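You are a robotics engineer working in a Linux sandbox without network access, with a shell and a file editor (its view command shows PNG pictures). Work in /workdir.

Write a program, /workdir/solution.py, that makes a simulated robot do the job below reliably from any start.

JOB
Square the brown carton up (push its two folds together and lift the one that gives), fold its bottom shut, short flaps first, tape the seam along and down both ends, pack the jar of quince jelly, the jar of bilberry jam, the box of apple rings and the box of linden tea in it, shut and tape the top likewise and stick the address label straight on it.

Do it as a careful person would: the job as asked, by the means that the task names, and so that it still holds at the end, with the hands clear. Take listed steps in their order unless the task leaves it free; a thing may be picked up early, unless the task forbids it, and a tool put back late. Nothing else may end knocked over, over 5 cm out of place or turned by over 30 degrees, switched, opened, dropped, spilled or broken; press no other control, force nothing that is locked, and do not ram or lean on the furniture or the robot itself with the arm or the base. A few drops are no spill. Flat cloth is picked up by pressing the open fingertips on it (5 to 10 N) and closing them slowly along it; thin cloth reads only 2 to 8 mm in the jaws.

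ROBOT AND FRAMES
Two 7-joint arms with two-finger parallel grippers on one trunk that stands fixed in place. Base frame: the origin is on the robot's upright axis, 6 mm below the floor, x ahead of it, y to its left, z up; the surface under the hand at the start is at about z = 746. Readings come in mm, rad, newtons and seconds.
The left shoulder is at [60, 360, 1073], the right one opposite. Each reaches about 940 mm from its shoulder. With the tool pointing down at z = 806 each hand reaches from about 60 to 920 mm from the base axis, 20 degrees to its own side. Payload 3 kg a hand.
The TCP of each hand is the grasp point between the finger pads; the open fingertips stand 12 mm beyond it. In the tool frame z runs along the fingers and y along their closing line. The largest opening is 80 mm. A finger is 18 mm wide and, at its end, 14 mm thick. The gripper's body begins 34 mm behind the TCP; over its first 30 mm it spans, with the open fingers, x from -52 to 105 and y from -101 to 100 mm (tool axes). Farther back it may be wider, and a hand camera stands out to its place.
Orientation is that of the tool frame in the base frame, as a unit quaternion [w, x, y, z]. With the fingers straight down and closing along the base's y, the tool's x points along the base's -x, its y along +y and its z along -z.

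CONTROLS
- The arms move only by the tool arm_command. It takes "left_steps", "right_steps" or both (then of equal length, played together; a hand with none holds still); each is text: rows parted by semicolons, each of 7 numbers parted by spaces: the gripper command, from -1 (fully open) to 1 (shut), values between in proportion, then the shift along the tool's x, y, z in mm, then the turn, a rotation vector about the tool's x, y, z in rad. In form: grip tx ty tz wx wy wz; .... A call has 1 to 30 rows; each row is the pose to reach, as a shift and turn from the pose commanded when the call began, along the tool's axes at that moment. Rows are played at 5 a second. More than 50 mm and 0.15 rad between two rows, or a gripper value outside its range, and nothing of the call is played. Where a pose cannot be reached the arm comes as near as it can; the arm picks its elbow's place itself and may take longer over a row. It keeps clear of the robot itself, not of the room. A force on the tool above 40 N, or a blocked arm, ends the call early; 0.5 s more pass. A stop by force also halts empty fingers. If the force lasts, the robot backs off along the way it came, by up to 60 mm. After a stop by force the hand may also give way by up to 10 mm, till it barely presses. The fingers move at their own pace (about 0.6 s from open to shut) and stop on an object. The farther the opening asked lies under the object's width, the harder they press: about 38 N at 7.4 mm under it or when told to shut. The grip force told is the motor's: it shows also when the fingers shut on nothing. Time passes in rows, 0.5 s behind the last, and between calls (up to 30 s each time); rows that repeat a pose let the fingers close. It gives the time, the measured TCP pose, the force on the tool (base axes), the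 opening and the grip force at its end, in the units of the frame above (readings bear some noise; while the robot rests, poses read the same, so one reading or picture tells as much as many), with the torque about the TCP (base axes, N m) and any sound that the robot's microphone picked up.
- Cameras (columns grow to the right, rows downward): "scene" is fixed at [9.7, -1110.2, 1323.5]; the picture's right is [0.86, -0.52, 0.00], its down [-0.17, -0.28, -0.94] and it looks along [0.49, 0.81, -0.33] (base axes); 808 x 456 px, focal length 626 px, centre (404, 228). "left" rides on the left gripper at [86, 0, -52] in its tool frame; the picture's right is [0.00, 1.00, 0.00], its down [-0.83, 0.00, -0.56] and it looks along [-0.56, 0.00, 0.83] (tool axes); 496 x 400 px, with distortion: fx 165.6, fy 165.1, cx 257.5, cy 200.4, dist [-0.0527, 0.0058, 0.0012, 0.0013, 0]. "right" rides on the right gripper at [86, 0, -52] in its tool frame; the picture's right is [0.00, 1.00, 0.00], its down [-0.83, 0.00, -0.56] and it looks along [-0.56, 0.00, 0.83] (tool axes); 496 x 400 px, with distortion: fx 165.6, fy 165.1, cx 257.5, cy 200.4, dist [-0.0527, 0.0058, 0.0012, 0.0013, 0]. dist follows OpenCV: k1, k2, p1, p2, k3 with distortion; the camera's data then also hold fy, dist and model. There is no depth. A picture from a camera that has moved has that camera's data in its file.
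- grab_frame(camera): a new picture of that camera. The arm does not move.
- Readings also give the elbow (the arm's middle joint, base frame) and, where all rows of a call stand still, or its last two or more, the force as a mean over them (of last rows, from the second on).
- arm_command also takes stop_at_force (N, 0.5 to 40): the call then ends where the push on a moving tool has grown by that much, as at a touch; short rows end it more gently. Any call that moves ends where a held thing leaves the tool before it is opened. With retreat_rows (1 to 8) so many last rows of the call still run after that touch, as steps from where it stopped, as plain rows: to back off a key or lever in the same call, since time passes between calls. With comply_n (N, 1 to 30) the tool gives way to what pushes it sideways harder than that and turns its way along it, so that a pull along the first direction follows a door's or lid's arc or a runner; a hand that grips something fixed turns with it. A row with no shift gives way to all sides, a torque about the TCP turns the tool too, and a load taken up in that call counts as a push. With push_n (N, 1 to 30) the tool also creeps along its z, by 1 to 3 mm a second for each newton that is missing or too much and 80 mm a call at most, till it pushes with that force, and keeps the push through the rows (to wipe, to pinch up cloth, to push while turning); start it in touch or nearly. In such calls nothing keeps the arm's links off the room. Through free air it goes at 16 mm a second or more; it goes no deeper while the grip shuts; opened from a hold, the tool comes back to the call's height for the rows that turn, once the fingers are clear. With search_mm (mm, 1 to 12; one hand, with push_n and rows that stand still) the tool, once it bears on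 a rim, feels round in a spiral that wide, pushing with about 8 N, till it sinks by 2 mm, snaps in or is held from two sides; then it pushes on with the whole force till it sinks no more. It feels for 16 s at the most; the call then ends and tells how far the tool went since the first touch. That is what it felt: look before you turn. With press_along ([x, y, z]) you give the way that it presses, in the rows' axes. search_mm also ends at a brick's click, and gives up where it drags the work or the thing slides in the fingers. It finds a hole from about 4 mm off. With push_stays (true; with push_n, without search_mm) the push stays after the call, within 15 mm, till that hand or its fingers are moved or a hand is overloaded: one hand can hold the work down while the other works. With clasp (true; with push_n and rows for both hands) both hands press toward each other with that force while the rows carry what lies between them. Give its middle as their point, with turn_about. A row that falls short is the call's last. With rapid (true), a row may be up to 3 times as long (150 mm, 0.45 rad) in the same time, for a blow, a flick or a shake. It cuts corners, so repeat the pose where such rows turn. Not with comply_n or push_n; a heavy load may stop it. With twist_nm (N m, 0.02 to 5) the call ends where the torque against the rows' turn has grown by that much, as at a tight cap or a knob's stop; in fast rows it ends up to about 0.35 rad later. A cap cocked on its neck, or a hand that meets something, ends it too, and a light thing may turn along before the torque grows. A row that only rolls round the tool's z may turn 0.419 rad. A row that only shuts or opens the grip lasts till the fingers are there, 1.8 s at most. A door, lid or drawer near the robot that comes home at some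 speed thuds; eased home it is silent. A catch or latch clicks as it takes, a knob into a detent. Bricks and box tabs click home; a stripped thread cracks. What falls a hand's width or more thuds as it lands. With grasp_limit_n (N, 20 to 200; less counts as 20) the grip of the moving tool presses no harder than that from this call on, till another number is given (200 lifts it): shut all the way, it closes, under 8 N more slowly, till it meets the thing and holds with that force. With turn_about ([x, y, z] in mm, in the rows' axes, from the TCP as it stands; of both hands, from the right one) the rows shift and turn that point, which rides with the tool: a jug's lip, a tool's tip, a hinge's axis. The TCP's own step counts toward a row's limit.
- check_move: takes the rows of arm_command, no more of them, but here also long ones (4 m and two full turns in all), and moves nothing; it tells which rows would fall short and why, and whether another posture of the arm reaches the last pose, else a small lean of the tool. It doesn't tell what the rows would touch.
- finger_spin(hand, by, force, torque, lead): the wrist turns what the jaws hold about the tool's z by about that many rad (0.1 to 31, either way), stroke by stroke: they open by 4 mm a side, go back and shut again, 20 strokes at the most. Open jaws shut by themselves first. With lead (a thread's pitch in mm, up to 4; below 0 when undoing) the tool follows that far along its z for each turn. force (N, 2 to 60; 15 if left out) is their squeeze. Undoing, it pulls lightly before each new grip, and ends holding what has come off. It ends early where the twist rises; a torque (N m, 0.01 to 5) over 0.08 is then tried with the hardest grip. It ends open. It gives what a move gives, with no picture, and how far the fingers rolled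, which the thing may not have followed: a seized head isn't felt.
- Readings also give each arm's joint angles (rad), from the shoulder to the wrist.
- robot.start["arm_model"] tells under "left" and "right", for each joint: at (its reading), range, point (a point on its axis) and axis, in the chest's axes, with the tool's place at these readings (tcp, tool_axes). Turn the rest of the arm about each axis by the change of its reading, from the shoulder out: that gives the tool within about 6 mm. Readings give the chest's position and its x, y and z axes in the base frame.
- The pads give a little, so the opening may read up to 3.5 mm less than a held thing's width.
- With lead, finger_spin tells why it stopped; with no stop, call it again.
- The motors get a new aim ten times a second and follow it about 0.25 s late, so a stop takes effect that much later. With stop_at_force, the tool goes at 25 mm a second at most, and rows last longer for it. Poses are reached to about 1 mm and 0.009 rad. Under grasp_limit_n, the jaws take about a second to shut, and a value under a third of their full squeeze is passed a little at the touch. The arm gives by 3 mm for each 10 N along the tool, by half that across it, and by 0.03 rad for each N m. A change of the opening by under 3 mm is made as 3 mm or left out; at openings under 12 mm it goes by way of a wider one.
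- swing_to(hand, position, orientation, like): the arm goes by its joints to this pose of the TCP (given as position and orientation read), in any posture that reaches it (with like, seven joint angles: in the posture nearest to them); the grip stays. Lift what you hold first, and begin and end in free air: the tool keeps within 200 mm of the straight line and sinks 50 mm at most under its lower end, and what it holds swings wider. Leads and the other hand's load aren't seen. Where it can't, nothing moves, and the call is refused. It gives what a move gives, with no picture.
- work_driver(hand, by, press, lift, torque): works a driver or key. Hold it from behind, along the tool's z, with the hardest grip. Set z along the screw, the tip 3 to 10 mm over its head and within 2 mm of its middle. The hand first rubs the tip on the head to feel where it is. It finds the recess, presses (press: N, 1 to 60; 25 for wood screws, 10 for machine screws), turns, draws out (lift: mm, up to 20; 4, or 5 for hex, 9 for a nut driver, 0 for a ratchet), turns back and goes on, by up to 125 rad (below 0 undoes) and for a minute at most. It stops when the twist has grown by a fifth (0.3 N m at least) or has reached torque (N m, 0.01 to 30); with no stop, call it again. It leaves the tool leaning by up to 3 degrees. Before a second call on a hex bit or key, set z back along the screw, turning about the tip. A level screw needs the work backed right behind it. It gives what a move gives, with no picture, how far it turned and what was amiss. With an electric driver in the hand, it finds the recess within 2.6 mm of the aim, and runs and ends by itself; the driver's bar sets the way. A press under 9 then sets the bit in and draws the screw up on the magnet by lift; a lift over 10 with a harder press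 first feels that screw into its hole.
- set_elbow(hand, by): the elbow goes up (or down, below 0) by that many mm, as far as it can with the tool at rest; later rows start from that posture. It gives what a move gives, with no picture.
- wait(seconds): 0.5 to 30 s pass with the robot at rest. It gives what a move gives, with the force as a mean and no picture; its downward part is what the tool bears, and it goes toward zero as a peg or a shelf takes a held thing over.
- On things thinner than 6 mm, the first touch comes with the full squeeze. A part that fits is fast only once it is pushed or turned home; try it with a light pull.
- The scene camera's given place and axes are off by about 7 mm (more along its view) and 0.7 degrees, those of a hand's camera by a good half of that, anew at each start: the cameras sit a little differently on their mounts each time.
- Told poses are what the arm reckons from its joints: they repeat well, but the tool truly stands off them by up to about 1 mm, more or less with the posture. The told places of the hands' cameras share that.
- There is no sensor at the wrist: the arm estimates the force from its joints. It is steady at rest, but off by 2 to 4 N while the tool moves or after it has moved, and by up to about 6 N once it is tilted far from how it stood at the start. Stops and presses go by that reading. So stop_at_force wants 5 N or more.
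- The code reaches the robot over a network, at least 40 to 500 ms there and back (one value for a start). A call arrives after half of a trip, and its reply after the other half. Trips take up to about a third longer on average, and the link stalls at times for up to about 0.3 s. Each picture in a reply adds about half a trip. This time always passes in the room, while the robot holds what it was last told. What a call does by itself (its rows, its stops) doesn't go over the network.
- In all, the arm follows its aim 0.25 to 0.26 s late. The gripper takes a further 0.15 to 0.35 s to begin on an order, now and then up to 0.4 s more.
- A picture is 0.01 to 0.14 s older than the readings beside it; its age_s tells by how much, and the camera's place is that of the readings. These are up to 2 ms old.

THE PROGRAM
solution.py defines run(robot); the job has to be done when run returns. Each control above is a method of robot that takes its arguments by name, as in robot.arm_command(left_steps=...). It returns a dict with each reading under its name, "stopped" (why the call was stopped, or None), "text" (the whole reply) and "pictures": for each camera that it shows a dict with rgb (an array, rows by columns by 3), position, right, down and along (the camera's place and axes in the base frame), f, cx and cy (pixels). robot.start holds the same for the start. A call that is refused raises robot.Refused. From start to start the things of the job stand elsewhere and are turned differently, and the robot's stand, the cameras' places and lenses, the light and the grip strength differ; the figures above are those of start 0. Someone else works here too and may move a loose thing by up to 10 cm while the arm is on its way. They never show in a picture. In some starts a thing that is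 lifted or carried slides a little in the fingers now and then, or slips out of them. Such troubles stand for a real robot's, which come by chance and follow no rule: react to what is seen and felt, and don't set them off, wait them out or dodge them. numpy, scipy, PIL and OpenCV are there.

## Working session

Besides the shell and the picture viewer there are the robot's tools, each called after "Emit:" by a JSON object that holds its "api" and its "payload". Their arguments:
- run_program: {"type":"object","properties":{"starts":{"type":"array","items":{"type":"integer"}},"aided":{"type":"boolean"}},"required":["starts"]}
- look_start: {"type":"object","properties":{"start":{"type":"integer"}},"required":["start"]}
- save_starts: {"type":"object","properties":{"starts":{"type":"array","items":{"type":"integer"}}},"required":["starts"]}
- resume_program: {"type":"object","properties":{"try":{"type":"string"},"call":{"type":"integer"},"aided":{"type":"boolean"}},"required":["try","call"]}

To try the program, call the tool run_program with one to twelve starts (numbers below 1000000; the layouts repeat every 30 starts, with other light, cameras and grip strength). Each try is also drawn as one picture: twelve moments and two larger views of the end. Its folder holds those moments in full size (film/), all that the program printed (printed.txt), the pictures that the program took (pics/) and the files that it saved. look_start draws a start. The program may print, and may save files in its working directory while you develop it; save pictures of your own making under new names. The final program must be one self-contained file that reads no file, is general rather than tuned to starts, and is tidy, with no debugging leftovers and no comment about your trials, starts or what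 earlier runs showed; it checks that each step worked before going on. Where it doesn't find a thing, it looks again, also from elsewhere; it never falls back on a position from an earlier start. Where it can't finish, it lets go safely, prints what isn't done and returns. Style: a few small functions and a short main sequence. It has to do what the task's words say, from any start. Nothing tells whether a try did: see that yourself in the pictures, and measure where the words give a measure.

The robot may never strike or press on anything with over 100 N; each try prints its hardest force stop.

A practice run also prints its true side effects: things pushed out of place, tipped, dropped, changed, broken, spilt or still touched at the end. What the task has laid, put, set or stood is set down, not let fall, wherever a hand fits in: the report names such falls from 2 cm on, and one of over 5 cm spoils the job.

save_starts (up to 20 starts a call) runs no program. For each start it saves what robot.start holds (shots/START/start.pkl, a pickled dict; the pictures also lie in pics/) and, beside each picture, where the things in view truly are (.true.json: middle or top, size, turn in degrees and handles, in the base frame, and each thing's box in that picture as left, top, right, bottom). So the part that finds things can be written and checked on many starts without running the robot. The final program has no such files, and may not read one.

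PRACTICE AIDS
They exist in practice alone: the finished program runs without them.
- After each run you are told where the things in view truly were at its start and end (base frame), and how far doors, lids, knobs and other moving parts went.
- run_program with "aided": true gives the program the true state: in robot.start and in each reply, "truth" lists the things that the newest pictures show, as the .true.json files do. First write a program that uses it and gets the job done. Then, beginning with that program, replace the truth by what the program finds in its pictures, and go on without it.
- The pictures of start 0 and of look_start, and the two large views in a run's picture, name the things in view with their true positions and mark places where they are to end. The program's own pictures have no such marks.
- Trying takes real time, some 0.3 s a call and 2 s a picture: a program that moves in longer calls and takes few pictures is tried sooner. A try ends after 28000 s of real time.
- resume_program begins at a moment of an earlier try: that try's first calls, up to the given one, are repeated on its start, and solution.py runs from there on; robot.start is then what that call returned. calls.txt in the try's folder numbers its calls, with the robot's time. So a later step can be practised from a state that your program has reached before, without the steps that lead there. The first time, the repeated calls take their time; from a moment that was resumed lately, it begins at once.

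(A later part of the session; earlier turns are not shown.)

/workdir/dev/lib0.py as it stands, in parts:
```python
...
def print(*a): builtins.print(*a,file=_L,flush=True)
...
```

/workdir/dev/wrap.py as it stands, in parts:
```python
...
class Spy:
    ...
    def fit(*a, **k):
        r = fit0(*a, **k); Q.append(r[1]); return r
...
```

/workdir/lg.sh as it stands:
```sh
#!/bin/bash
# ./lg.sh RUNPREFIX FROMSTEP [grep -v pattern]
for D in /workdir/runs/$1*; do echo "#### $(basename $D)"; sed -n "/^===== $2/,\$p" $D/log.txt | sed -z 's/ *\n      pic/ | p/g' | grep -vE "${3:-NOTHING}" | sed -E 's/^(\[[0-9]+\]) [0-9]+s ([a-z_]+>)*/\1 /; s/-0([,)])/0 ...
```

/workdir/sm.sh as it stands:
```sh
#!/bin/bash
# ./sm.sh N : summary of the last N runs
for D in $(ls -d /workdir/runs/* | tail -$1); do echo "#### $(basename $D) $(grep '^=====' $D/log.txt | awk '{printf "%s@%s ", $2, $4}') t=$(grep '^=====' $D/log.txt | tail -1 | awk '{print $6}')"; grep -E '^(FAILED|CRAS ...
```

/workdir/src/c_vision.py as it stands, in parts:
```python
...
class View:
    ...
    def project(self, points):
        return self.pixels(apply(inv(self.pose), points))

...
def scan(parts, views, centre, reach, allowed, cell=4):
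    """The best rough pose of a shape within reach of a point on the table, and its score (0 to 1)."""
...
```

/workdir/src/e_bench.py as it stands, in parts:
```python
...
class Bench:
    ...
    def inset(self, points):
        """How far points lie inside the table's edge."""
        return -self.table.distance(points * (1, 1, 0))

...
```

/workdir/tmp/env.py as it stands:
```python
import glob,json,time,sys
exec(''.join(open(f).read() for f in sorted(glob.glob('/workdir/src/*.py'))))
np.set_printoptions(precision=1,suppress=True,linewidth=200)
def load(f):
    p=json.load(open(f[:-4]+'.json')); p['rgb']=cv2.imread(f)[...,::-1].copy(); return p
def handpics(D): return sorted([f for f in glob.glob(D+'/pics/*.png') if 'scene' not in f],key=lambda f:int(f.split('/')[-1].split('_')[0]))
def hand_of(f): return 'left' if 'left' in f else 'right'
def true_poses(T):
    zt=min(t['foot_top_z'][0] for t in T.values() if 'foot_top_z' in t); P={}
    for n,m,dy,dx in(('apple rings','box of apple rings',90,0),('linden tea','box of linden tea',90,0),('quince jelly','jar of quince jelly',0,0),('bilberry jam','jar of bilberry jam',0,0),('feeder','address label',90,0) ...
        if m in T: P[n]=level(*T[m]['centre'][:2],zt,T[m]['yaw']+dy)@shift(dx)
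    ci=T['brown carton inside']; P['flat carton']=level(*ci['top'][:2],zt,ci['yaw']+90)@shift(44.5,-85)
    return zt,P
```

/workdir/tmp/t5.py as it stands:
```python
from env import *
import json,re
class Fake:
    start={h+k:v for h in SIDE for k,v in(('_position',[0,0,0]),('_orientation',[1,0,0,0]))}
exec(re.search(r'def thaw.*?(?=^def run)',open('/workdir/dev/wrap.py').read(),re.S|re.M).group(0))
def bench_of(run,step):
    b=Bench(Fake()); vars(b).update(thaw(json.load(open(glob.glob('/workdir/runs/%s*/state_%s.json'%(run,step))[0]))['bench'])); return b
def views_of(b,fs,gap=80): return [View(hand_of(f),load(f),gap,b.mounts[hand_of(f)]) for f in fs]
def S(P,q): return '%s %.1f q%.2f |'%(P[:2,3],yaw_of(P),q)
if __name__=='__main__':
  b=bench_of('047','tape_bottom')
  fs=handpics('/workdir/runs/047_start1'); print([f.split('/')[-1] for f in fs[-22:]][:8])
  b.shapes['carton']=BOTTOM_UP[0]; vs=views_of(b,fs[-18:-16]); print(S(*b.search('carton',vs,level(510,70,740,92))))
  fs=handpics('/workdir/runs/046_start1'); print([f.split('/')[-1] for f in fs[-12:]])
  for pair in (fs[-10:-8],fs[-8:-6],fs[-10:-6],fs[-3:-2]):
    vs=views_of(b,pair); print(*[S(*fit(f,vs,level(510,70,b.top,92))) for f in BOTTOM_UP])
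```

Emit:
{"api": "run_program", "payload": {"starts": [0,2,4,6,9,10,13,26], "aided": true}}

```text
start 0: the program ran to its end; ended at 1230 s after 566 calls; force stops 1, the hardest at 40 N; side effects: parcel label is still touched; parcel back top is still touched; picture: runs/062_start0/film.png
truly, at the start (base frame, mm): jar of quince jelly middle [469.0, 329.0, 777.0], turned -66.0 degrees; brown carton inside top [677.0, 18.0, 834.0], turned -94.0 degrees; jar of bilberry jam middle [697.0, -301.0, 777.0], turned 77.0 degrees; box of apple rings middle [486.0, -173.0, 766.0], turned 155.0 degrees; box of linden tea middle [460.0, -49.0, 764.0], turned 3.0 degrees; address label middle [699.0, 223.0, 821.0], turned -88.0 degrees; label feeder middle [725.0, 223.0, 783.0], turned -88.0 degrees; brown carton back bottom flap middle [617.0, -149.0, 757.0], turned to 0.0 degrees (shut 90.0, open 0.0); brown carton right bottom flap middle [619.0, -184.0, 751.0], turned to -0.0 degrees (shut 90.0, open 0.0); brown carton back wall middle [711.0, -155.0, 757.0], turned to 178.0 degrees (shut 90.0, open 0.0); brown carton left bottom flap middle [634.0, 56.0, 755.0], turned to 0.0 degrees (shut 90.0, open 0.0); brown carton back top flap middle [804.0, -161.0, 757.0], turned to 0.0 degrees (shut 90.0, open 0.0); brown carton right top flap middle [798.0, -196.0, 751.0], turned to -0.0 degrees (shut 90.0, open 0.0); brown carton front bottom flap middle [628.0, 21.0, 748.0], turned to 0.0 degrees (shut 90.0, open 0.0); brown carton left wall middle [724.0, 50.0, 755.0], turned to 2.0 degrees (shut 90.0, open 0.0); leaflet middle [953.0, -236.0, 879.0], turned -93.0 degrees
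truly, at the end (base frame, mm): brown carton middle [546.0, 7.0, 798.0], turned -1.0 degrees; address label middle [545.0, -36.0, 851.0], turned -92.0 degrees; brown carton back top flap middle [550.0, -124.0, 849.0], turned to 89.9 degrees (shut 90.0, open 0.0); brown carton front top flap middle [546.0, -36.0, 849.0], turned to 90.0 degrees (shut 90.0, open 0.0); brown carton back wall middle [550.0, -167.0, 798.0], turned to 92.2 degrees (shut 90.0, open 0.0); brown carton left top flap middle [469.0, -77.0, 845.0], turned to 89.7 degrees (shut 90.0, open 0.0); brown carton back bottom flap middle [550.0, -124.0, 748.0], turned to 90.0 degrees (shut 90.0, open 0.0); brown carton right wall middle [670.0, -82.0, 798.0], turned to 87.8 degrees (shut 90.0, open 0.0); brown carton left wall middle [426.0, -78.0, 798.0], turned to 87.8 degrees (shut 90.0, open 0.0); blue tape gun middle [673.0, -513.0, 775.0], turned 15.0 degrees; leaflet middle [953.0, -236.0, 879.0], turned -93.0 degrees
truly, parts that move: brown carton back bottom flap turns from 90 (shut) to 0 (open) degrees: 0 at the start, -1.5 to 90.3 on the way, 90 at the end; brown carton right bottom flap turns from 90 (shut) to 0 (open) degrees: -0 at the start, -0 to 94.3 on the way, 89.7 at the end; brown carton back wall turns from 90 (shut) to 0 (open) degrees: 178 at the start, 85.5 to 178 on the way, 92.2 at the end; brown carton left bottom flap turns from 90 (shut) to 0 (open) degrees: 0 at the start, 0 to 90 on the way, 89.7 at the end; brown carton back top flap turns from 90 (shut) to 0 (open) degrees: 0 at the start, -1.2 to 90.3 on the way, 89.9 at the end; brown carton right top flap turns from 90 (shut) to 0 (open) degrees: -0 at the start, -0 to 93.2 on the way, 89.7 at the end; brown carton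 front bottom flap turns from 90 (shut) to 0 (open) degrees: 0 at the start, -2.5 to 90.3 on the way, 90 at the end; brown carton left wall turns from 90 (shut) to 0 (open) degrees: 2 at the start, 2 to 94.5 on the way, 87.8 at the end
FAILED stick_label

start 2: the program ran to its end; ended at 751 s after 340 calls; force stops 0; side effects: parcel quince was dropped, not set down; jar of quince jelly was let fall 6 cm into its place; picture: runs/062_start2/film.png
truly, at the start (base frame, mm): brown carton middle [469.0, -71.0, 752.0], turned 2.0 degrees; jar of quince jelly middle [386.0, 203.0, 781.0], turned -160.0 degrees; brown carton inside top [470.0, -115.0, 838.0], turned 2.0 degrees; jar of bilberry jam middle [660.0, -278.0, 781.0], turned -91.0 degrees; box of apple rings middle [373.0, -291.0, 770.0], turned -16.0 degrees; box of linden tea middle [572.0, 311.0, 768.0], turned -48.0 degrees; address label middle [675.0, 151.0, 825.0], turned -67.0 degrees; label feeder middle [698.0, 161.0, 787.0], turned -67.0 degrees; brown carton front bottom flap middle [472.0, -165.0, 752.0], turned to 0.0 degrees (shut 90.0, open 0.0); brown carton left bottom flap middle [437.0, -162.0, 758.0], turned to 0.0 degrees (shut 90.0, open 0.0); brown carton back bottom flap middle [642.0, -159.0, 761.0], turned to 0.0 degrees (shut 90.0, open 0.0); brown carton back top flap middle [636.0, 28.0, 761.0], turned to 0.0 degrees (shut 90.0, open 0.0); brown carton left wall middle [434.0, -72.0, 758.0], turned to 2.0 degrees (shut 90.0, open 0.0); brown carton right bottom flap middle [677.0, -154.0, 755.0], turned to -0.0 degrees (shut 90.0, open 0.0); brown carton back wall middle [639.0, -65.0, 761.0], turned to 178.0 degrees (shut 90.0, open 0.0); brown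 carton front top flap middle [466.0, 23.0, 752.0], turned to 0.0 degrees (shut 90.0, open 0.0)
truly, at the end (base frame, mm): brown carton middle [568.0, 3.0, 802.0], turned -91.0 degrees; jar of quince jelly middle [469.0, 539.0, 776.0], turned 155.0 degrees; brown carton inside top [482.0, 4.0, 758.0], turned -91.0 degrees; jar of bilberry jam middle [700.0, -340.0, 781.0], turned -91.0 degrees; box of apple rings middle [506.0, 80.0, 777.0], turned -90.0 degrees; box of linden tea middle [508.0, -76.0, 775.0], turned -90.0 degrees; address label middle [675.0, 151.0, 825.0], turned -67.0 degrees; brown carton left top flap middle [483.0, 122.0, 892.0], turned to 0.3 degrees (shut 90.0, open 0.0); brown carton right top flap middle [480.0, -121.0, 892.0], turned to -0.0 degrees (shut 90.0, open 0.0); brown carton front top flap middle [568.0, 3.0, 896.0], turned to 0.8 degrees (shut 90.0, open 0.0); brown carton left wall middle [483.0, 122.0, 802.0], turned to 87.8 degrees (shut 90.0, open 0.0); brown carton right wall middle [480.0, -121.0, 802.0], turned to 87.8 degrees (shut 90.0, open 0.0); brown carton back top flap middle [395.0, -2.0, 896.0], turned to 0.1 degrees (shut 90.0, open 0.0); label feeder middle [698.0, 161.0, 787.0], turned -67.0 degrees; brown carton left bottom flap middle [484.0, 79.0, 755.0], turned to 89.7 degrees (shut 90.0, open 0.0); brown carton right bottom flap middle [479.0, -78.0, 755.0], turned to 89.7 degrees (shut 90.0, open 0.0)
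truly, parts that move: brown carton front bottom flap turns from 90 (shut) to 0 (open) degrees: 0 at the start, -2.4 to 90.3 on the way, 90 at the end; brown carton left bottom flap turns from 90 (shut) to 0 (open) degrees: 0 at the start, 0 to 90 on the way, 89.7 at the end; brown carton back bottom flap turns from 90 (shut) to 0 (open) degrees: 0 at the start, -1.5 to 90.3 on the way, 90 at the end; brown carton back top flap turns from 90 (shut) to 0 (open) degrees: 0 at the start, -0.1 to 1.9 on the way, 0.1 at the end; brown carton left wall turns from 90 (shut) to 0 (open) degrees: 2 at the start, 2 to 94.3 on the way, 87.8 at the end; brown carton right bottom flap turns from 90 (shut) to 0 (open) degrees: -0 at the start, -0.1 to 92.8 on the way, 89.7 at the end; brown carton back wall turns from 90 (shut) to 0 (open) degrees: 178 at the start, 85.7 to 178 on the way, 92.2 at the end; brown carton front top flap turns from 90 (shut) to 0 (open) degrees: 0 at the start, -1.1 to 1.4 on the way, 0.8 at the end
FAILED pack

start 4: the program ran to its end; ended at 166 s after 88 calls; force stops 1, the hardest at 40 N; side effects: none; picture: runs/062_start4/film.png
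truly, at the start (base frame, mm): brown carton middle [398.0, 49.0, 734.0], turned -78.0 degrees; jar of quince jelly middle [387.0, 241.0, 764.0], turned 167.0 degrees; brown carton inside top [355.0, 40.0, 821.0], turned -78.0 degrees; jar of bilberry jam middle [532.0, -302.0, 764.0], turned -124.0 degrees; box of apple rings middle [408.0, -340.0, 753.0], turned -149.0 degrees; box of linden tea middle [516.0, 335.0, 751.0], turned 95.0 degrees; address label middle [673.0, 248.0, 808.0], turned -59.0 degrees; leaflet middle [762.0, -103.0, 865.0], turned -73.0 degrees; brown carton left top flap middle [479.0, 103.0, 741.0], turned to 0.0 degrees (shut 90.0, open 0.0); brown carton left wall middle [391.0, 84.0, 741.0], turned to 2.0 degrees (shut 90.0, open 0.0); brown carton right top flap middle [529.0, -132.0, 737.0], turned to -0.0 degrees (shut 90.0, open 0.0); brown carton back top flap middle [526.0, -97.0, 744.0], turned to 0.0 degrees (shut 90.0, open 0.0); brown carton front top flap middle [490.0, 69.0, 734.0], turned to 0.0 degrees (shut 90.0, open 0.0); label feeder middle [695.0, 261.0, 770.0], turned -59.0 degrees; brown carton right wall middle [442.0, -151.0, 737.0], turned to 2.0 degrees (shut 90.0, open 0.0); brown carton back wall middle [434.0, -117.0, 744.0], turned to 178.0 degrees (shut 90.0, open 0.0)
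truly, at the end (base frame, mm): brown carton middle [440.0, 54.0, 734.0], turned -90.0 degrees; brown carton inside top [395.0, 54.0, 821.0], turned -90.0 degrees; jar of bilberry jam middle [600.0, -360.0, 764.0], turned -124.0 degrees; box of apple rings middle [720.0, -441.0, 753.0], turned -149.0 degrees; box of linden tea middle [516.0, 335.0, 751.0], turned 95.0 degrees; address label middle [673.0, 248.0, 808.0], turned -59.0 degrees; brown carton left wall middle [440.0, 89.0, 741.0], turned to 2.0 degrees (shut 90.0, open 0.0); brown carton right wall middle [440.0, -152.0, 737.0], turned to 2.0 degrees (shut 90.0, open 0.0); brown carton left bottom flap middle [350.0, 89.0, 741.0], turned to 0.0 degrees (shut 90.0, open 0.0); brown carton left top flap middle [530.0, 89.0, 741.0], turned to 0.0 degrees (shut 90.0, open 0.0); brown carton right top flap middle [530.0, -152.0, 737.0], turned to -0.0 degrees (shut 90.0, open 0.0); brown carton right bottom flap middle [350.0, -151.0, 737.0], turned to -0.0 degrees (shut 90.0, open 0.0); brown carton back wall middle [440.0, -116.0, 744.0], turned to 178.0 degrees (shut 90.0, open 0.0); brown carton front bottom flap middle [346.0, 54.0, 734.0], turned to 0.0 degrees (shut 90.0, open 0.0); brown carton back top flap middle [534.0, -116.0, 744.0], turned to 0.0 degrees (shut 90.0, open 0.0); brown carton front top flap middle [534.0, 53.0, 734.0], turned to 0.0 degrees (shut 90.0, open 0.0)
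truly, parts that move: brown carton left top flap turns from 90 (shut) to 0 (open) degrees: 0 at the start, 0 to 0 on the way, 0 at the end; brown carton left wall turns from 90 (shut) to 0 (open) degrees: 2 at the start, 2 to 2 on the way, 2 at the end; brown carton right top flap turns from 90 (shut) to 0 (open) degrees: -0 at the start, -0 to -0 on the way, -0 at the end; brown carton back top flap turns from 90 (shut) to 0 (open) degrees: 0 at the start, 0 to 0 on the way, 0 at the end; brown carton front top flap turns from 90 (shut) to 0 (open) degrees: 0 at the start, 0 to 0 on the way, 0 at the end; brown carton right wall turns from 90 (shut) to 0 (open) degrees: 2 at the start, 2 to 2 on the way, 2 at the end; brown carton back wall turns from 90 (shut) to 0 (open) degrees: 178 at the start, 178 to 178 on the way, 178 at the end; brown carton right bottom flap turns from 90 (shut) to 0 (open) degrees: -0 at the start, -0 to -0 on the way, -0 at the end
FAILED square_up

start 6: the program ran to its end; ended at 509 s after 239 calls; force stops 0; side effects: none; picture: runs/062_start6/film.png
truly, at the start (base frame, mm): brown carton middle [584.0, 77.0, 741.0], turned -120.0 degrees; jar of quince jelly middle [439.0, 267.0, 770.0], turned 25.0 degrees; brown carton inside top [545.0, 99.0, 828.0], turned -120.0 degrees; jar of bilberry jam middle [546.0, -266.0, 770.0], turned -114.0 degrees; box of apple rings middle [431.0, -262.0, 759.0], turned 78.0 degrees; box of linden tea middle [645.0, 291.0, 757.0], turned 177.0 degrees; address label middle [730.0, 309.0, 814.0], turned -85.0 degrees; label feeder middle [756.0, 311.0, 777.0], turned -85.0 degrees; brown carton back top flap middle [580.0, -117.0, 751.0], turned to 0.0 degrees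 (shut 90.0, open 0.0); brown carton left bottom flap middle [523.0, 152.0, 748.0], turned to 0.0 degrees (shut 90.0, open 0.0); brown carton back wall middle [499.0, -70.0, 751.0], turned to 178.0 degrees (shut 90.0, open 0.0); brown carton front bottom flap middle [502.0, 124.0, 741.0], turned to 0.0 degrees (shut 90.0, open 0.0); brown carton left wall middle [601.0, 107.0, 748.0], turned to 2.0 degrees (shut 90.0, open 0.0); blue tape gun middle [613.0, -446.0, 768.0], turned 16.0 degrees; leaflet middle [887.0, -16.0, 872.0], turned -95.0 degrees; brown carton front top flap middle [665.0, 30.0, 741.0], turned to 0.0 degrees (shut 90.0, open 0.0)
truly, at the end (base frame, mm): brown carton middle [523.0, 8.0, 876.0], turned 9.0 degrees; jar of quince jelly middle [600.0, 459.0, 770.0], turned 25.0 degrees; brown carton inside top [510.0, 94.0, 920.0], turned 9.0 degrees; jar of bilberry jam middle [721.0, -299.0, 770.0], turned -114.0 degrees; box of apple rings middle [401.0, -420.0, 759.0], turned 78.0 degrees; box of linden tea middle [740.0, 461.0, 757.0], turned 177.0 degrees; address label middle [730.0, 309.0, 814.0], turned -85.0 degrees; brown carton right bottom flap middle [590.0, 108.0, 923.0], turned to 89.8 degrees (shut 90.0, open 0.0); brown carton right wall middle [633.0, 114.0, 876.0], turned to 87.7 degrees (shut 90.0, open 0.0); brown carton back bottom flap middle [509.0, 138.0, 926.0], turned to 90.0 degrees (shut 90.0, open 0.0); brown carton front bottom flap middle [516.0, 51.0, 926.0], turned to 90.0 degrees (shut 90.0, open 0.0); brown carton back wall middle [502.0, 181.0, 876.0], turned to 92.3 degrees (shut 90.0, open 0.0); brown carton left bottom flap middle [435.0, 81.0, 923.0], turned to 89.8 degrees (shut 90.0, open 0.0); brown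 carton right top flap middle [633.0, 113.0, 786.0], turned to 0.0 degrees (shut 90.0, open 0.0); brown carton left wall middle [392.0, 76.0, 876.0], turned to 87.7 degrees (shut 90.0, open 0.0); brown carton back top flap middle [503.0, 180.0, 782.0], turned to 1.6 degrees (shut 90.0, open 0.0)
truly, parts that move: brown carton back top flap turns from 90 (shut) to 0 (open) degrees: 0 at the start, 0 to 1.6 on the way, 1.6 at the end; brown carton left bottom flap turns from 90 (shut) to 0 (open) degrees: 0 at the start, 0 to 90 on the way, 89.8 at the end; brown carton back wall turns from 90 (shut) to 0 (open) degrees: 178 at the start, 84.9 to 178 on the way, 92.3 at the end; brown carton front bottom flap turns from 90 (shut) to 0 (open) degrees: 0 at the start, -2.2 to 90.3 on the way, 90 at the end; brown carton left wall turns from 90 (shut) to 0 (open) degrees: 2 at the start, 2 to 95.1 on the way, 87.7 at the end; brown carton front top flap turns from 90 (shut) to 0 (open) degrees: 0 at the start, 0 to 1.7 on the way, 0.2 at the end; brown carton left top flap turns from 90 (shut) to 0 (open) degrees: 0 at the start, 0 to 0 on the way, -0 at the end; brown carton right top flap turns from 90 (shut) to 0 (open) degrees: -0 at the start, -0 to -0 on the way, 0 at the end
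FAILED tape_bottom

start 9: the program ran to its end; ended at 1260 s after 597 calls; force stops 1, the hardest at 40 N; side effects: parcel label is still touched; parcel back top is still touched; picture: runs/062_start9/film.png
truly, at the start (base frame, mm): brown carton middle [529.0, 36.0, 751.0], turned -102.0 degrees; jar of quince jelly middle [477.0, 304.0, 780.0], turned -99.0 degrees; brown carton inside top [485.0, 45.0, 838.0], turned -102.0 degrees; jar of bilberry jam middle [577.0, -345.0, 780.0], turned 135.0 degrees; box of apple rings middle [382.0, -324.0, 769.0], turned -116.0 degrees; box of linden tea middle [406.0, 286.0, 767.0], turned 172.0 degrees; address label middle [713.0, 178.0, 825.0], turned -92.0 degrees; brown carton back wall middle [494.0, -131.0, 761.0], turned to 178.0 degrees (shut 90.0, open 0.0); brown carton back top flap middle [586.0, -150.0, 761.0], turned to 0.0 degrees (shut 90.0, open 0.0); brown carton back bottom flap middle [402.0, -112.0, 761.0], turned to 0.0 degrees (shut 90.0, open 0.0); label feeder middle [739.0, 177.0, 787.0], turned -92.0 degrees; blue tape gun middle [496.0, -491.0, 778.0], turned 1.0 degrees; brown carton front top flap middle [621.0, 17.0, 751.0], turned to 0.0 degrees (shut 90.0, open 0.0); brown carton front bottom flap middle [437.0, 55.0, 751.0], turned to 0.0 degrees (shut 90.0, open 0.0); leaflet middle [834.0, -161.0, 882.0], turned -110.0 degrees; brown carton left wall middle [536.0, 70.0, 758.0], turned to 2.0 degrees (shut 90.0, open 0.0)
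truly, at the end (base frame, mm): brown carton middle [515.0, 87.0, 802.0], turned -1.0 degrees; address label middle [517.0, 43.0, 855.0], turned -92.0 degrees; brown carton back top flap middle [518.0, -43.0, 853.0], turned to 89.9 degrees (shut 90.0, open 0.0); brown carton front top flap middle [514.0, 44.0, 853.0], turned to 90.0 degrees (shut 90.0, open 0.0); brown carton back wall middle [517.0, -87.0, 802.0], turned to 92.3 degrees (shut 90.0, open 0.0); brown carton right top flap middle [595.0, -3.0, 849.0], turned to 89.7 degrees (shut 90.0, open 0.0); brown carton left wall middle [394.0, 3.0, 802.0], turned to 87.7 degrees (shut 90.0, open 0.0); brown carton back bottom flap middle [518.0, -43.0, 751.0], turned to 90.0 degrees (shut 90.0, open 0.0); brown carton right wall middle [638.0, -2.0, 802.0], turned to 87.7 degrees (shut 90.0, open 0.0); label feeder middle [739.0, 177.0, 787.0], turned -92.0 degrees; leaflet middle [834.0, -161.0, 882.0], turned -110.0 degrees; blue tape gun middle [496.0, -491.0, 778.0], turned 1.0 degrees
truly, parts that move: brown carton back wall turns from 90 (shut) to 0 (open) degrees: 178 at the start, 85 to 178 on the way, 92.3 at the end; brown carton back top flap turns from 90 (shut) to 0 (open) degrees: 0 at the start, -0.1 to 90.3 on the way, 89.9 at the end; brown carton back bottom flap turns from 90 (shut) to 0 (open) degrees: 0 at the start, -1.5 to 90.3 on the way, 90 at the end; brown carton front top flap turns from 90 (shut) to 0 (open) degrees: 0 at the start, -0.4 to 90.3 on the way, 90 at the end; brown carton front bottom flap turns from 90 (shut) to 0 (open) degrees: 0 at the start, -2 to 90.3 on the way, 90 at the end; brown carton left wall turns from 90 (shut) to 0 (open) degrees: 2 at the start, 2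 to 95 on the way, 87.7 at the end; brown carton left top flap turns from 90 (shut) to 0 (open) degrees: 0 at the start, 0 to 91.9 on the way, 89.7 at the end; brown carton left bottom flap turns from 90 (shut) to 0 (open) degrees: 0 at the start, 0 to 90 on the way, 89.7 at the end
FAILED stick_label

start 10: the program ran to its end; ended at 200 s after 99 calls; force stops 0; side effects: none; picture: runs/062_start10/film.png
truly, at the start (base frame, mm): brown carton middle [577.0, -30.0, 743.0], turned -107.0 degrees; jar of quince jelly middle [412.0, 57.0, 772.0], turned -3.0 degrees; brown carton inside top [534.0, -18.0, 829.0], turned -107.0 degrees; jar of bilberry jam middle [666.0, -414.0, 772.0], turned -117.0 degrees; box of apple rings middle [519.0, -350.0, 761.0], turned 74.0 degrees; box of linden tea middle [611.0, 250.0, 759.0], turned 147.0 degrees; address label middle [738.0, 176.0, 816.0], turned -117.0 degrees; brown carton right wall middle [518.0, -227.0, 746.0], turned to 2.0 degrees (shut 90.0, open 0.0); brown carton back wall middle [528.0, -193.0, 752.0], turned to 178.0 degrees (shut 90.0, open 0.0); brown carton right top flap middle [604.0, -253.0, 746.0], turned to -0.0 degrees (shut 90.0, open 0.0); brown carton back top flap middle [618.0, -220.0, 752.0], turned to 0.0 degrees (shut 90.0, open 0.0); label feeder middle [761.0, 165.0, 778.0], turned -117.0 degrees; brown carton right bottom flap middle [432.0, -201.0, 746.0], turned to -0.0 degrees (shut 90.0, open 0.0); brown carton back bottom flap middle [438.0, -166.0, 752.0], turned to 0.0 degrees (shut 90.0, open 0.0); brown carton left wall middle [587.0, 3.0, 749.0], turned to 2.0 degrees (shut 90.0, open 0.0); brown carton left top flap middle [673.0, -23.0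, 749.0], turned to 0.0 degrees (shut 90.0, open 0.0)
truly, at the end (base frame, mm): brown carton middle [532.0, 2.0, 743.0], turned -85.0 degrees; jar of quince jelly middle [680.0, 360.0, 772.0], turned -3.0 degrees; brown carton inside top [488.0, -2.0, 829.0], turned -85.0 degrees; jar of bilberry jam middle [666.0, -414.0, 772.0], turned -117.0 degrees; box of apple rings middle [420.0, -420.0, 761.0], turned 74.0 degrees; box of linden tea middle [779.0, 420.0, 759.0], turned 86.0 degrees; address label middle [738.0, 176.0, 816.0], turned -117.0 degrees; brown carton left wall middle [529.0, 37.0, 749.0], turned to 2.0 degrees (shut 90.0, open 0.0); brown carton left bottom flap middle [440.0, 29.0, 749.0], turned to 0.0 degrees (shut 90.0, open 0.0); brown carton left top flap middle [619.0, 46.0, 749.0], turned to 0.0 degrees (shut 90.0, open 0.0); brown carton back wall middle [548.0, -167.0, 752.0], turned to 178.0 degrees (shut 90.0, open 0.0); brown carton front bottom flap middle [439.0, -6.0, 743.0], turned to 0.0 degrees (shut 90.0, open 0.0); brown carton front top flap middle [626.0, 11.0, 743.0], turned to 0.0 degrees (shut 90.0, open 0.0); brown carton right wall middle [552.0, -202.0, 746.0], turned to 2.0 degrees (shut 90.0, open 0.0); brown carton back bottom flap middle [455.0, -176.0, 752.0], turned to 0.0 degrees (shut 90.0, open 0.0); brown carton back top flap middle [642.0, -158.0, 752.0], turned to 0.0 degrees (shut 90.0, open 0.0)
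truly, parts that move: brown carton right wall turns from 90 (shut) to 0 (open) degrees: 2 at the start, 2 to 2 on the way, 2 at the end; brown carton back wall turns from 90 (shut) to 0 (open) degrees: 178 at the start, 178 to 178 on the way, 178 at the end; brown carton right top flap turns from 90 (shut) to 0 (open) degrees: -0 at the start, -0 to -0 on the way, -0 at the end; brown carton back top flap turns from 90 (shut) to 0 (open) degrees: 0 at the start, 0 to 0 on the way, 0 at the end; brown carton right bottom flap turns from 90 (shut) to 0 (open) degrees: -0 at the start, -0 to -0 on the way, -0 at the end; brown carton back bottom flap turns from 90 (shut) to 0 (open) degrees: 0 at the start, 0 to 0 on the way, 0 at the end; brown carton left wall turns from 90 (shut) to 0 (open) degrees: 2 at the start, 2 to 2 on the way, 2 at the end; brown carton left top flap turns from 90 (shut) to 0 (open) degrees: 0 at the start, 0 to 0 on the way, 0 at the end
FAILED square_up

start 13: the program ran to its end; ended at 456 s after 211 calls; force stops 0; side effects: none; picture: runs/062_start13/film.png
truly, at the start (base frame, mm): jar of quince jelly middle [479.0, 197.0, 773.0], turned -160.0 degrees; brown carton inside top [564.0, -68.0, 831.0], turned -110.0 degrees; jar of bilberry jam middle [368.0, -206.0, 773.0], turned 82.0 degrees; box of apple rings middle [437.0, -399.0, 762.0], turned 92.0 degrees; box of linden tea middle [599.0, 168.0, 760.0], turned 153.0 degrees; address label middle [742.0, 166.0, 817.0], turned -72.0 degrees; brown carton left bottom flap middle [534.0, -19.0, 751.0], turned to 0.0 degrees (shut 90.0, open 0.0); brown carton back wall middle [547.0, -243.0, 754.0], turned to 178.0 degrees (shut 90.0, open 0.0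); brown carton back top flap middle [635.0, -275.0, 754.0], turned to 0.0 degrees (shut 90.0, open 0.0); brown carton right wall middle [535.0, -276.0, 747.0], turned to 2.0 degrees (shut 90.0, open 0.0); brown carton front bottom flap middle [518.0, -51.0, 744.0], turned to 0.0 degrees (shut 90.0, open 0.0); brown carton right top flap middle [620.0, -307.0, 747.0], turned to -0.0 degrees (shut 90.0, open 0.0); brown carton left wall middle [618.0, -50.0, 751.0], turned to 2.0 degrees (shut 90.0, open 0.0); brown carton back bottom flap middle [459.0, -210.0, 754.0], turned to 0.0 degrees (shut 90.0, open 0.0); brown carton right bottom flap middle [451.0, -245.0, 747.0], turned to -0.0 degrees (shut 90.0, open 0.0); label feeder middle [767.0, 174.0, 780.0], turned -72.0 degrees
truly, at the end (base frame, mm): brown carton middle [535.0, -6.0, 879.0], turned 6.0 degrees; jar of quince jelly middle [640.0, 340.0, 773.0], turned -160.0 degrees; brown carton inside top [525.0, 80.0, 923.0], turned 6.0 degrees; jar of bilberry jam middle [360.0, -204.0, 773.0], turned 86.0 degrees; box of apple rings middle [437.0, -399.0, 762.0], turned 92.0 degrees; box of linden tea middle [760.0, 359.0, 760.0], turned 153.0 degrees; address label middle [742.0, 166.0, 817.0], turned -72.0 degrees; brown carton right bottom flap middle [606.0, 91.0, 926.0], turned to 89.7 degrees (shut 90.0, open 0.0); brown carton right wall middle [650.0, 95.0, 879.0], turned to 87.7 degrees (shut 90.0, open 0.0); brown carton back bottom flap middle [527.0, 124.0, 930.0], turned to 89.6 degrees (shut 90.0, open 0.0); brown carton front bottom flap middle [530.0, 37.0, 930.0], turned to 89.6 degrees (shut 90.0, open 0.0); brown carton back wall middle [522.0, 167.0, 879.0], turned to 92.3 degrees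 (shut 90.0, open 0.0); brown carton left bottom flap middle [450.0, 70.0, 926.0], turned to 89.7 degrees (shut 90.0, open 0.0); brown carton right top flap middle [650.0, 94.0, 789.0], turned to -0.0 degrees (shut 90.0, open 0.0); label feeder middle [767.0, 174.0, 780.0], turned -72.0 degrees; brown carton left wall middle [407.0, 67.0, 879.0], turned to 87.7 degrees (shut 90.0, open 0.0)
truly, parts that move: brown carton left bottom flap turns from 90 (shut) to 0 (open) degrees: 0 at the start, 0 to 90 on the way, 89.7 at the end; brown carton back wall turns from 90 (shut) to 0 (open) degrees: 178 at the start, 88.8 to 178 on the way, 92.3 at the end; brown carton back top flap turns from 90 (shut) to 0 (open) degrees: 0 at the start, -1.4 to 1.8 on the way, 1.8 at the end; brown carton right wall turns from 90 (shut) to 0 (open) degrees: 2 at the start, 2 to 91.2 on the way, 87.7 at the end; brown carton front bottom flap turns from 90 (shut) to 0 (open) degrees: 0 at the start, -2.5 to 90.3 on the way, 89.6 at the end; brown carton right top flap turns from 90 (shut) to 0 (open) degrees: -0 at the start, -0 to -0 on the way, -0 at the end; brown carton left wall turns from 90 (shut) to 0 (open) degrees: 2 at the start, 2 to 91.2 on the way, 87.7 at the end; brown carton back bottom flap turns from 90 (shut) to 0 (open) degrees: 0 at the start, -1.5 to 90.3 on the way, 89.6 at the end
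FAILED tape_bottom

start 26: the program ran to its end; ended at 123 s after 58 calls; force stops 1, the hardest at 40 N; side effects: parcel apple is still touched; picture: runs/062_start26/film.png
truly, at the start (base frame, mm): brown carton middle [434.0, 13.0, 745.0], turned -88.0 degrees; jar of quince jelly middle [273.0, 203.0, 775.0], turned -103.0 degrees; brown carton inside top [390.0, 11.0, 832.0], turned -88.0 degrees; jar of bilberry jam middle [502.0, -353.0, 775.0], turned -4.0 degrees; box of apple rings middle [337.0, -351.0, 764.0], turned -92.0 degrees; box of linden tea middle [331.0, 304.0, 762.0], turned 148.0 degrees; address label middle [561.0, 247.0, 819.0], turned -88.0 degrees; brown carton back top flap middle [534.0, -154.0, 755.0], turned to 0.0 degrees (shut 90.0, open 0.0); brown carton right top flap middle [531.0, -189.0, 748.0], turned to -0.0 degrees (shut 90.0, open 0.0); label feeder middle [587.0, 248.0, 781.0], turned -88.0 degrees; brown carton back wall middle [440.0, -157.0, 755.0], turned to 178.0 degrees (shut 90.0, open 0.0); brown carton right wall middle [441.0, -192.0, 748.0], turned to 2.0 degrees (shut 90.0, open 0.0); leaflet middle [828.0, -109.0, 876.0], turned -88.0 degrees; brown carton back bottom flap middle [346.0, -160.0, 755.0], turned to 0.0 degrees (shut 90.0, open 0.0); blue tape gun middle [485.0, -484.0, 773.0], turned 7.0 degrees; brown carton front top flap middle [528.0, 16.0, 745.0], turned to 0.0 degrees (shut 90.0, open 0.0)
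truly, at the end (base frame, mm): brown carton middle [434.0, 13.0, 745.0], turned -88.0 degrees; jar of quince jelly middle [412.0, 409.0, 775.0], turned -103.0 degrees; brown carton inside top [390.0, 11.0, 832.0], turned -88.0 degrees; jar of bilberry jam middle [700.0, -440.0, 775.0], turned -4.0 degrees; box of apple rings middle [307.0, -404.0, 764.0], turned -92.0 degrees; box of linden tea middle [331.0, 304.0, 762.0], turned 148.0 degrees; address label middle [561.0, 247.0, 819.0], turned -88.0 degrees; brown carton right bottom flap middle [352.0, -195.0, 748.0], turned to -0.0 degrees (shut 90.0, open 0.0); brown carton back bottom flap middle [346.0, -160.0, 755.0], turned to 0.0 degrees (shut 90.0, open 0.0); brown carton right wall middle [441.0, -192.0, 748.0], turned to 2.0 degrees (shut 90.0, open 0.0); blue tape gun middle [485.0, -484.0, 773.0], turned 7.0 degrees; brown carton back wall middle [440.0, -157.0, 755.0], turned to 178.0 degrees (shut 90.0, open 0.0); brown carton right top flap middle [531.0, -189.0, 748.0], turned to -0.0 degrees (shut 90.0, open 0.0); brown carton back top flap middle [534.0, -154.0, 755.0], turned to 0.0 degrees (shut 90.0, open 0.0); label feeder middle [587.0, 248.0, 781.0], turned -88.0 degrees; brown carton front bottom flap middle [341.0, 9.0, 745.0], turned to 0.0 degrees (shut 90.0, open 0.0)
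truly, parts that move: brown carton back top flap turns from 90 (shut) to 0 (open) degrees: 0 at the start, 0 to 0 on the way, 0 at the end; brown carton right top flap turns from 90 (shut) to 0 (open) degrees: -0 at the start, -0 to -0 on the way, -0 at the end; brown carton back wall turns from 90 (shut) to 0 (open) degrees: 178 at the start, 178 to 178 on the way, 178 at the end; brown carton right wall turns from 90 (shut) to 0 (open) degrees: 2 at the start, 2 to 2 on the way, 2 at the end; brown carton back bottom flap turns from 90 (shut) to 0 (open) degrees: 0 at the start, 0 to 0 on the way, 0 at the end; brown carton front top flap turns from 90 (shut) to 0 (open) degrees: 0 at the start, 0 to 0 on the way, 0 at the end; brown carton left top flap turns from 90 (shut) to 0 (open) degrees: 0 at the start, 0 to 0 on the way, 0 at the end; brown carton left wall turns from 90 (shut) to 0 (open) degrees: 2 at the start, 2 to 2 on the way, 2 at the end
FAILED make_room
```

```bash
cd /workdir && T=8 ./sm.sh 8
```

```text
#### 062_start0 survey@0 make_room@20 square_up@87 stand_up@121 fold_bottom@134 tape_bottom@167 turn_over@239 pack@273 fold_top@368 tape_top@415 stick_label@495  t=1091.0
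CHECK gun 0.459375 [ -1.1 -0. 31.6 141.4 -51.5 33.5] [-1. 0.4 31.2] 37.7
 [439] in_place carton False (.38,.39,.38) (538.1,43.4,93.0) true lt=89 rt=89 fb=90 bb=90 ft=52 bt=52 w=88 c(538.0,39.5,798.0) yaw-87
CHECK gun 0.54375 [ -1.1 -0. 31.4 141.4 -51.5 31.3] [-0.7 0. 30.3] 37.7
CHECK label 0.7785234899328859 (-6.0,3.3,-2.1) (535.4,-35.2,-0.9) None 
[563] smooth_label:1295 L(549,-72,865) e(0,0,0) F(-0,2,2) g0 ## stopped in row 10 (left hand): the force on the tool passed its limit at 40 N (the readings are from after the stop); the commanded pose is now the measured one
FAILED stick_label stopped in row 10 (left hand): the force on the tool passed its limit at 40 N (the readings are from after the stop); the commanded pose is now the measured one
#### 062_start10 survey@0 make_room@20 square_up@68  t=144.1
FAILED square_up there was nothing to press on
#### 062_start13 survey@0 make_room@20 square_up@55 stand_up@88 fold_bottom@101 tape_bottom@134  t=287.6
 [159] in_place carton False (.35,.21,.22) (529.0,75.1,95.9) true lb=89 rb=89 fb=52 bb=52 w=88 c(528.0,76.5,879.0) yaw-84
CHECK gun 0.51875 [ -1.1 -0. 28.8 141.4 -51.5 30.3] [-0.4 0. 28.1] 34.7
[208] travel:1149 R(690,95,1074) e(0,0,0) F(-0,2,0) g80 ## right hand out of reach, approached as far as the arm can: row 25 (row 25: the arm is stretched; short by 10.0 mm and 0.07 rad)
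FAILED tape_bottom a pose was out of reach
#### 062_start2 survey@0 make_room@20 square_up@62 stand_up@94 fold_bottom@107 tape_bottom@140 turn_over@214 pack@248  t=581.7
CHECK gun 0.51875 [ -2. -0. 28.8 140.5 -51.5 30. ] [-2.1 -0.2 29.5] 41.9
[311] carry:879 L(440,481,894) e(0,0,0) F(0,1,0) g31 ## stopped in row 6 (left hand): the held thing left the tool; the commanded pose is now the measured one
 [316] in_place quince jelly False (.00,.31,.29) (440.7,480.6,0.5) true (469,539,776,155,90)
 [337] in_place quince jelly False (.00,.17,.14) (440.7,480.6,0.5) true (469,539,776,155,90)
FAILED pack the quince jelly is not to be seen
#### 062_start26 survey@0 make_room@20  t=21.2
[55] take:849 R(337,-350,797) e(0,0,0) F(1,1,0) g72 ## stopped in row 2 (right hand): the force on the tool passed its limit at 40 N (the readings are from after the stop); the commanded pose is now the measured one
FAILED make_room stopped in row 2 (right hand): the force on the tool passed its limit at 40 N (the readings are from after the stop); the commanded pose is now the measured one
#### 062_start4 survey@0 make_room@20 square_up@62  t=127.8
[85] square_up:955 L(439,196,746) e(0,0,0) F(0,1,0) g50 R(440,-260,746) e(0,0,0) F(1,0,-0) g50 ## stopped in row 5 (left hand): the force on the tool passed its limit at 40 N (the readings are from after the stop); the commanded p
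FAILED square_up stopped in row 5 (left hand): the force on the tool passed its limit at 40 N (the readings are from after the stop); the commanded pose is now the measured one
#### 062_start6 survey@0 make_room@20 square_up@89 stand_up@121 fold_bottom@134 tape_bottom@167  t=348.8
 [73] in_place linden tea False (.20,.64,.62) (544.6,291.4,86.6) true (563,292,757,268,0)
CHECK gun 0.490625 [ -1. -0. 29.2 141.5 -51.5 29.4] [-0.9 -0.2 28.8] 19.6
[236] travel:1149 R(678,114,1068) e(0,0,0) F(-1,0,-0) g80 ## right hand out of reach, approached as far as the arm can: row 25 (row 25: the arm is stretched; short by 5.0 mm and 0.017 rad)
FAILED tape_bottom a pose was out of reach
#### 062_start9 survey@0 make_room@20 square_up@87 stand_up@119 fold_bottom@132 tape_bottom@165 turn_over@239 pack@288 fold_top@395 tape_top@442 stick_label@518  t=1115.3
CHECK gun 0.503125 [ -2.2 -0. 29.9 140.2 -51.5 32.4] [-1.9 -0. 29.8] 41.3
[326] travel:1198 R(740,-500,1061) e(0,0,0) F(-1,1,0) g26 ## stopped in row 4 (right hand): the held thing left the tool; the commanded pose is now the measured one
CHECK gun 0.50625 [ -2.1 -0. 30.9 140.4 -51.5 31.4] [-1.4 0.3 30.1] 42.3
CHECK label 0.7681159420289855 (5.8,2.0,-1.5) (514.6,43.4,-0.8) None 
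[594] smooth_label:1295 L(485,7,868) e(0,0,0) F(-0,1,-1) g0 ## stopped in row 5 (left hand): the force on the tool passed its limit at 40 N (the readings are from after the stop); the commanded pose is now the measured one
FAILED stick_label stopped in row 5 (left hand): the force on the tool passed its limit at 40 N (the readings are from after the stop); the commanded pose is now the measured one
```

```bash
cd /workdir && for s in 0 9; do W=150 ./lg.sh 062_start$s stick_label | tail -11 | head -9; done; W=170 ./lg.sh 062_start10 square_up | tail -16;  W=170 ./lg.sh 062_start4 square_up | tail -9;  W=170 ./lg.sh 062_start26 make_room | tail -9; grep -hE "^(top|squaring)" runs/062_start{4,26}/log.txt
```

```text
[552] travel:1149 L(368,-75,940) g80 
 [558] see carton True (.63,.60,.64) (542.3,-78.4,91.2) true 
CHECK label 0.7785234899328859 (-6.0,3.3,-2.1) (535.4,-35.2,-0.9) None 
[559] travel:1290 L(489,-72,892) g0 R(544,-142,894) g80 
[560] smooth_label:1291 L(489,-72,865) g0 R(544,-142,866) g80 
[561] bear:1292 R(544,-142,866) e(0,0,8) F(-4,1,20) g80 
[562] bear:1293 L(488,-72,865) e(-1,0,2) F(0,1,5) g0 
[563] smooth_label:1295 L(549,-72,865) g0 ## stopped in row 10 (left hand): the force on the tool passed its limit at 40 N (the readings are from afte
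 q [[0.405, 0.571, 0.319, 1.888, -0.106, 0.625, -0.829], [0.496, 0.291, -0.15, 2.304, 1.044, 0.628, -2.117]]
 [588] see carton True (.59,.59,.60) (509.3,1.3,90.7) true 
CHECK label 0.7681159420289855 (5.8,2.0,-1.5) (514.6,43.4,-0.8) None 
[589] travel:1290 L(468,7,896) g0 R(510,-62,898) g80 
[590] smooth_label:1291 L(468,7,868) g0 R(510,-62,869) g80 
[591] bear:1292 R(511,-62,868) e(1,0,8) F(-1,-1,17) g80 
[592] bear:1293 L(468,7,868) e(0,0,2) F(0,1,3) g0 
[593] bear:1293 L(468,7,868) e(0,0,2) F(0,1,4) g0 
[594] smooth_label:1295 L(485,7,868) g0 ## stopped in row 5 (left hand): the force on the tool passed its limit at 40 N (the readings are from after t
 q [[0.211, 0.344, 0.452, 2.274, -0.079, 0.48, -0.878], [0.611, 0.284, -0.068, 2.316, 1.115, 0.518, -2.016]]
[77] slide_flat:937 L(573,-10,777) g0 R(533,-214,777) g0 
[78] slide_flat:938 L(572,-11,766) e(0,0,1) F(-2,0,6) g0 R(532,-214,768) e(0,0,3) F(-3,-2,9) g0 
[79] bear:939 L(572,-10,765) e(0,0,2) F(-2,0,6) g0 R(532,-214,768) e(0,0,3) F(-3,0,9) g0 
[80] slide_flat:940 L(519,27,766) e(0,0,3) F(0,-3,6) g0 R(560,-177,768) e(1,-1,3) F(-1,-3,7) g0 
[81] slide_flat:942 L(519,28,793) g0 R(559,-177,794) g0 
 [86] see carton True (.75) (539.5,-75.9,5.9) true w=2 flat(538.7,-75.8,5.0)
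[87] travel:952 L(516,152,883) g50 R(563,-302,882) g49 
 [89] see carton True (.58,.58,.58) (538.9,-76.5,5.5) true w=2 flat(538.7,-75.8,5.0)
[90] square_up:954 L(517,151,766) g50 R(561,-303,765) g49 
[91] square_up:955 L(517,151,754) e(0,0,3) F(-3,0,9) g50 R(561,-303,754) e(0,0,3) F(-1,-1,7) g50 
[92] square_up:961 L(519,133,755) g50 R(559,-283,779) g49 
[94] square_up:962 L(518,146,764) g50 R(543,-116,922) g49 
[95] bear:963 R(543,-116,918) g49 
[96] bear:963 R(543,-116,913) g49 
FAILED square_up there was nothing to press on
END w=2 flat(539.7,-82.8,5.0)
[75] slide_flat:942 L(451,73,785) g0 R(428,-133,786) g0 
 [80] see carton True (.78) (439.6,-30.3,0.3) true w=2 flat(439.5,-31.0,0.0)
[81] travel:952 L(438,198,876) g50 R(440,-258,875) g50 
 [83] see carton True (.67,.66,.67) (439.8,-32.7,0.1) true w=2 flat(439.5,-31.0,0.0)
[84] square_up:954 L(439,196,757) g50 R(440,-260,757) g50 
[85] square_up:955 L(439,196,746) g50 R(440,-260,746) g50 ## stopped in row 5 (left hand): the force on the tool passed its limit at 40 N (the readings are from after the
 q [[0.51, 0.438, 0.003, 2.531, 1.203, 0.192, -2.246], [0.347, 0.414, 0.03, 2.62, 0.869, 0.113, -2.066]]
FAILED square_up stopped in row 5 (left hand): the force on the tool passed its limit at 40 N (the readings are from after the stop); the commanded pose is now the measur
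END w=2 flat(439.5,-31.0,0.0)
[47] <lambda>>set_down:867 R(699,-440,892) g67 
 [48] see bilberry jam True (.94) (699.5,-439.9,-7.1) true (700,-440,775,-4,0)
[52] travel:841 R(336,-350,864) g80 
 [53] see apple rings True (.86) (337.2,-350.4,-2.1) true (337,-351,764,-2,0)
[54] travel:848 R(337,-350,849) g72 
[55] take:849 R(337,-350,797) g72 ## stopped in row 2 (right hand): the force on the tool passed its limit at 40 N (the readings are from after the stop); the commanded p
 q [[0.161, -0.4, 0.009, 2.48, 0.003, 1.065, 0.166], [0.084, 0.033, -0.045, 2.997, 0.007, 0.246, 0.072]]
FAILED make_room stopped in row 2 (right hand): the force on the tool passed its limit at 40 N (the readings are from after the stop); the commanded pose is now the measu
END w=2 flat(437.4,-72.4,2.0)
top 732.3 [733.0] apple rings(408.1,-340.5,-59.1) linden tea(514.5,334.6,5.3) quince jelly(386.6,240.2,5.3) bilberry jam(532.3,-302.4,5.8) feeder(672.2,248.0,31.4) tape gun(503.3,-507.6,18.0) leaflet(673.2,-135.9,16.8) carton(415.3,-33.5,12.6)
squaring(440.0,55.0,0.0) room 29 folding(450.0,-10.0,0.0) room 26 taping(424.4,141.6,108.0) room 24
top 744.1 [744.0] apple rings(336.8,-350.3,-2.2) linden tea(331.5,303.1,58.6) quince jelly(270.4,201.4,6.8) bilberry jam(502.2,-352.5,1.2) feeder(561.8,247.5,2.3) tape gun(484.9,-484.0,7.9) leaflet(733.8,-115.1,2.0) carton(436.8,-72.0,2.2)
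```

```bash
cd /workdir && grep -h "square_up:961" runs/062_*/log.txt | cut -c1-150; cat tmp/rect.py | head -20; cat > tmp/t9.py <<'E'
from t5 import *
b=bench_of('062_start13','make_room'); fs=handpics('/workdir/runs/062_start13'); fs=[f for f in fs if '/000_' not in f][:14]
vs=views_of(b,fs); n='bilberry jam'
for c,r in (((650,0),(520,820)),((368,-206),(60,60))):
    p,s=scan(b.shapes[n],vs,(*c,b.top),r,lambda P:b.inset(P)>0); print(p[:2,3],s,S(*fit(b.shapes[n],vs,p)),b.inset(p[:3,3]))
print(b.table.corners[::2,:2])
ims=[]
for P in ((368,-206,b.top+62),(396,-736,b.top+62)):
    row=[]
    for v in vs:
        u=v.project(np.array(P,float)).astype(int)
        if 0<u[0]<496 and 0<u[1]<330:
            im=cv2.getRectSubPix(v.rgb[...,::-1].copy(),(80,80),(float(u[0]),float(u[1]))); row.append(cv2.resize(im,(160,160)))
    ims.append(np.hstack((row+[np.zeros((160,160,3),np.uint8)]*7)[:7]))
cv2.imwrite('m.png',np.vstack(ims))
E
cd tmp; rm -f m.png; python3 t9.py
```

```text
[113] 235s square_up:961 L(516,105,760) e(-0,4,0) F(-4,12,5) g50 R(609,-313,784) e(2,-5,0) F(2,-10,-1) g50 
[92] 187s square_up:961 L(519,133,755) e(1,-1,0) F(-1,-0,2) g50 R(559,-283,779) e(-0,0,-0) F(-0,-0,-0) g49 
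[80] 159s square_up:961 L(531,139,756) e(0,5,0) F(-0,14,2) g50 R(530,-290,780) e(-0,-5,-0) F(1,-10,-0) g50 
[86] 188s square_up:961 L(443,119,764) e(-0,4,0) F(-4,14,3) g50 R(512,-303,788) e(1,-5,0) F(2,-12,1) g50 
[113] 222s square_up:961 L(530,183,753) e(1,6,0) F(-2,13,1) g50 R(526,-246,776) e(0,-5,-0) F(-1,-13,-1) g50 
[111] 226s square_up:961 L(489,182,764) e(0,5,0) F(-0,13,2) g50 R(486,-247,787) e(-0,-5,-0) F(-0,-13,1) g50 
from t5 import *
def rect(v,C,o,u,w,su,sw,k=2):
    a,b=np.meshgrid(np.arange(su[0]*k,su[1]*k)/k,np.arange(sw[0]*k,sw[1]*k)/k)
    P=apply(C,np.array(o)+a[...,None]*u+b[...,None]*w)
    return (255*(sample(v.rgb,v.project(P))[...,::-1]/255.)**.7).astype('u1')
def save(ims):
    H=max(i.shape[0] for i in ims); cv2.imwrite('/workdir/tmp/m.png',np.hstack([np.pad(i,((0,H-i.shape[0]),(0,4),(0,0))) for i in ims]))
if __name__=='__main__':
    b=bench_of('048','turn_over'); fs=handpics('/workdir/runs/048_start1'); vs=views_of(b,fs[-6:-4]); C=level(471.5,-31.5,740+191.5,1)
    save([rect(vs[0],C,(0,124,0),X,-Z,(-100,100),(-20,110)),rect(vs[1],C,(0,-124,0),X,-Z,(-100,100),(-20,110)),rect(vs[0],C,(0,0,0),Y,X,(-135,135),(-65,65))])
[ 374. -208.] 0.70783764 [ 368.4 -206.7] -174.2 q0.64 | 0.4370000000000118
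[ 376. -210.] 0.6448674 [ 368.5 -206.6] -174.3 q0.63 | 2.6510000000000105
[[ 315.3 -722.5]
 [ 931.8 -792.5]
 [1068.9  413.2]
 [ 452.3  483.2]]
```

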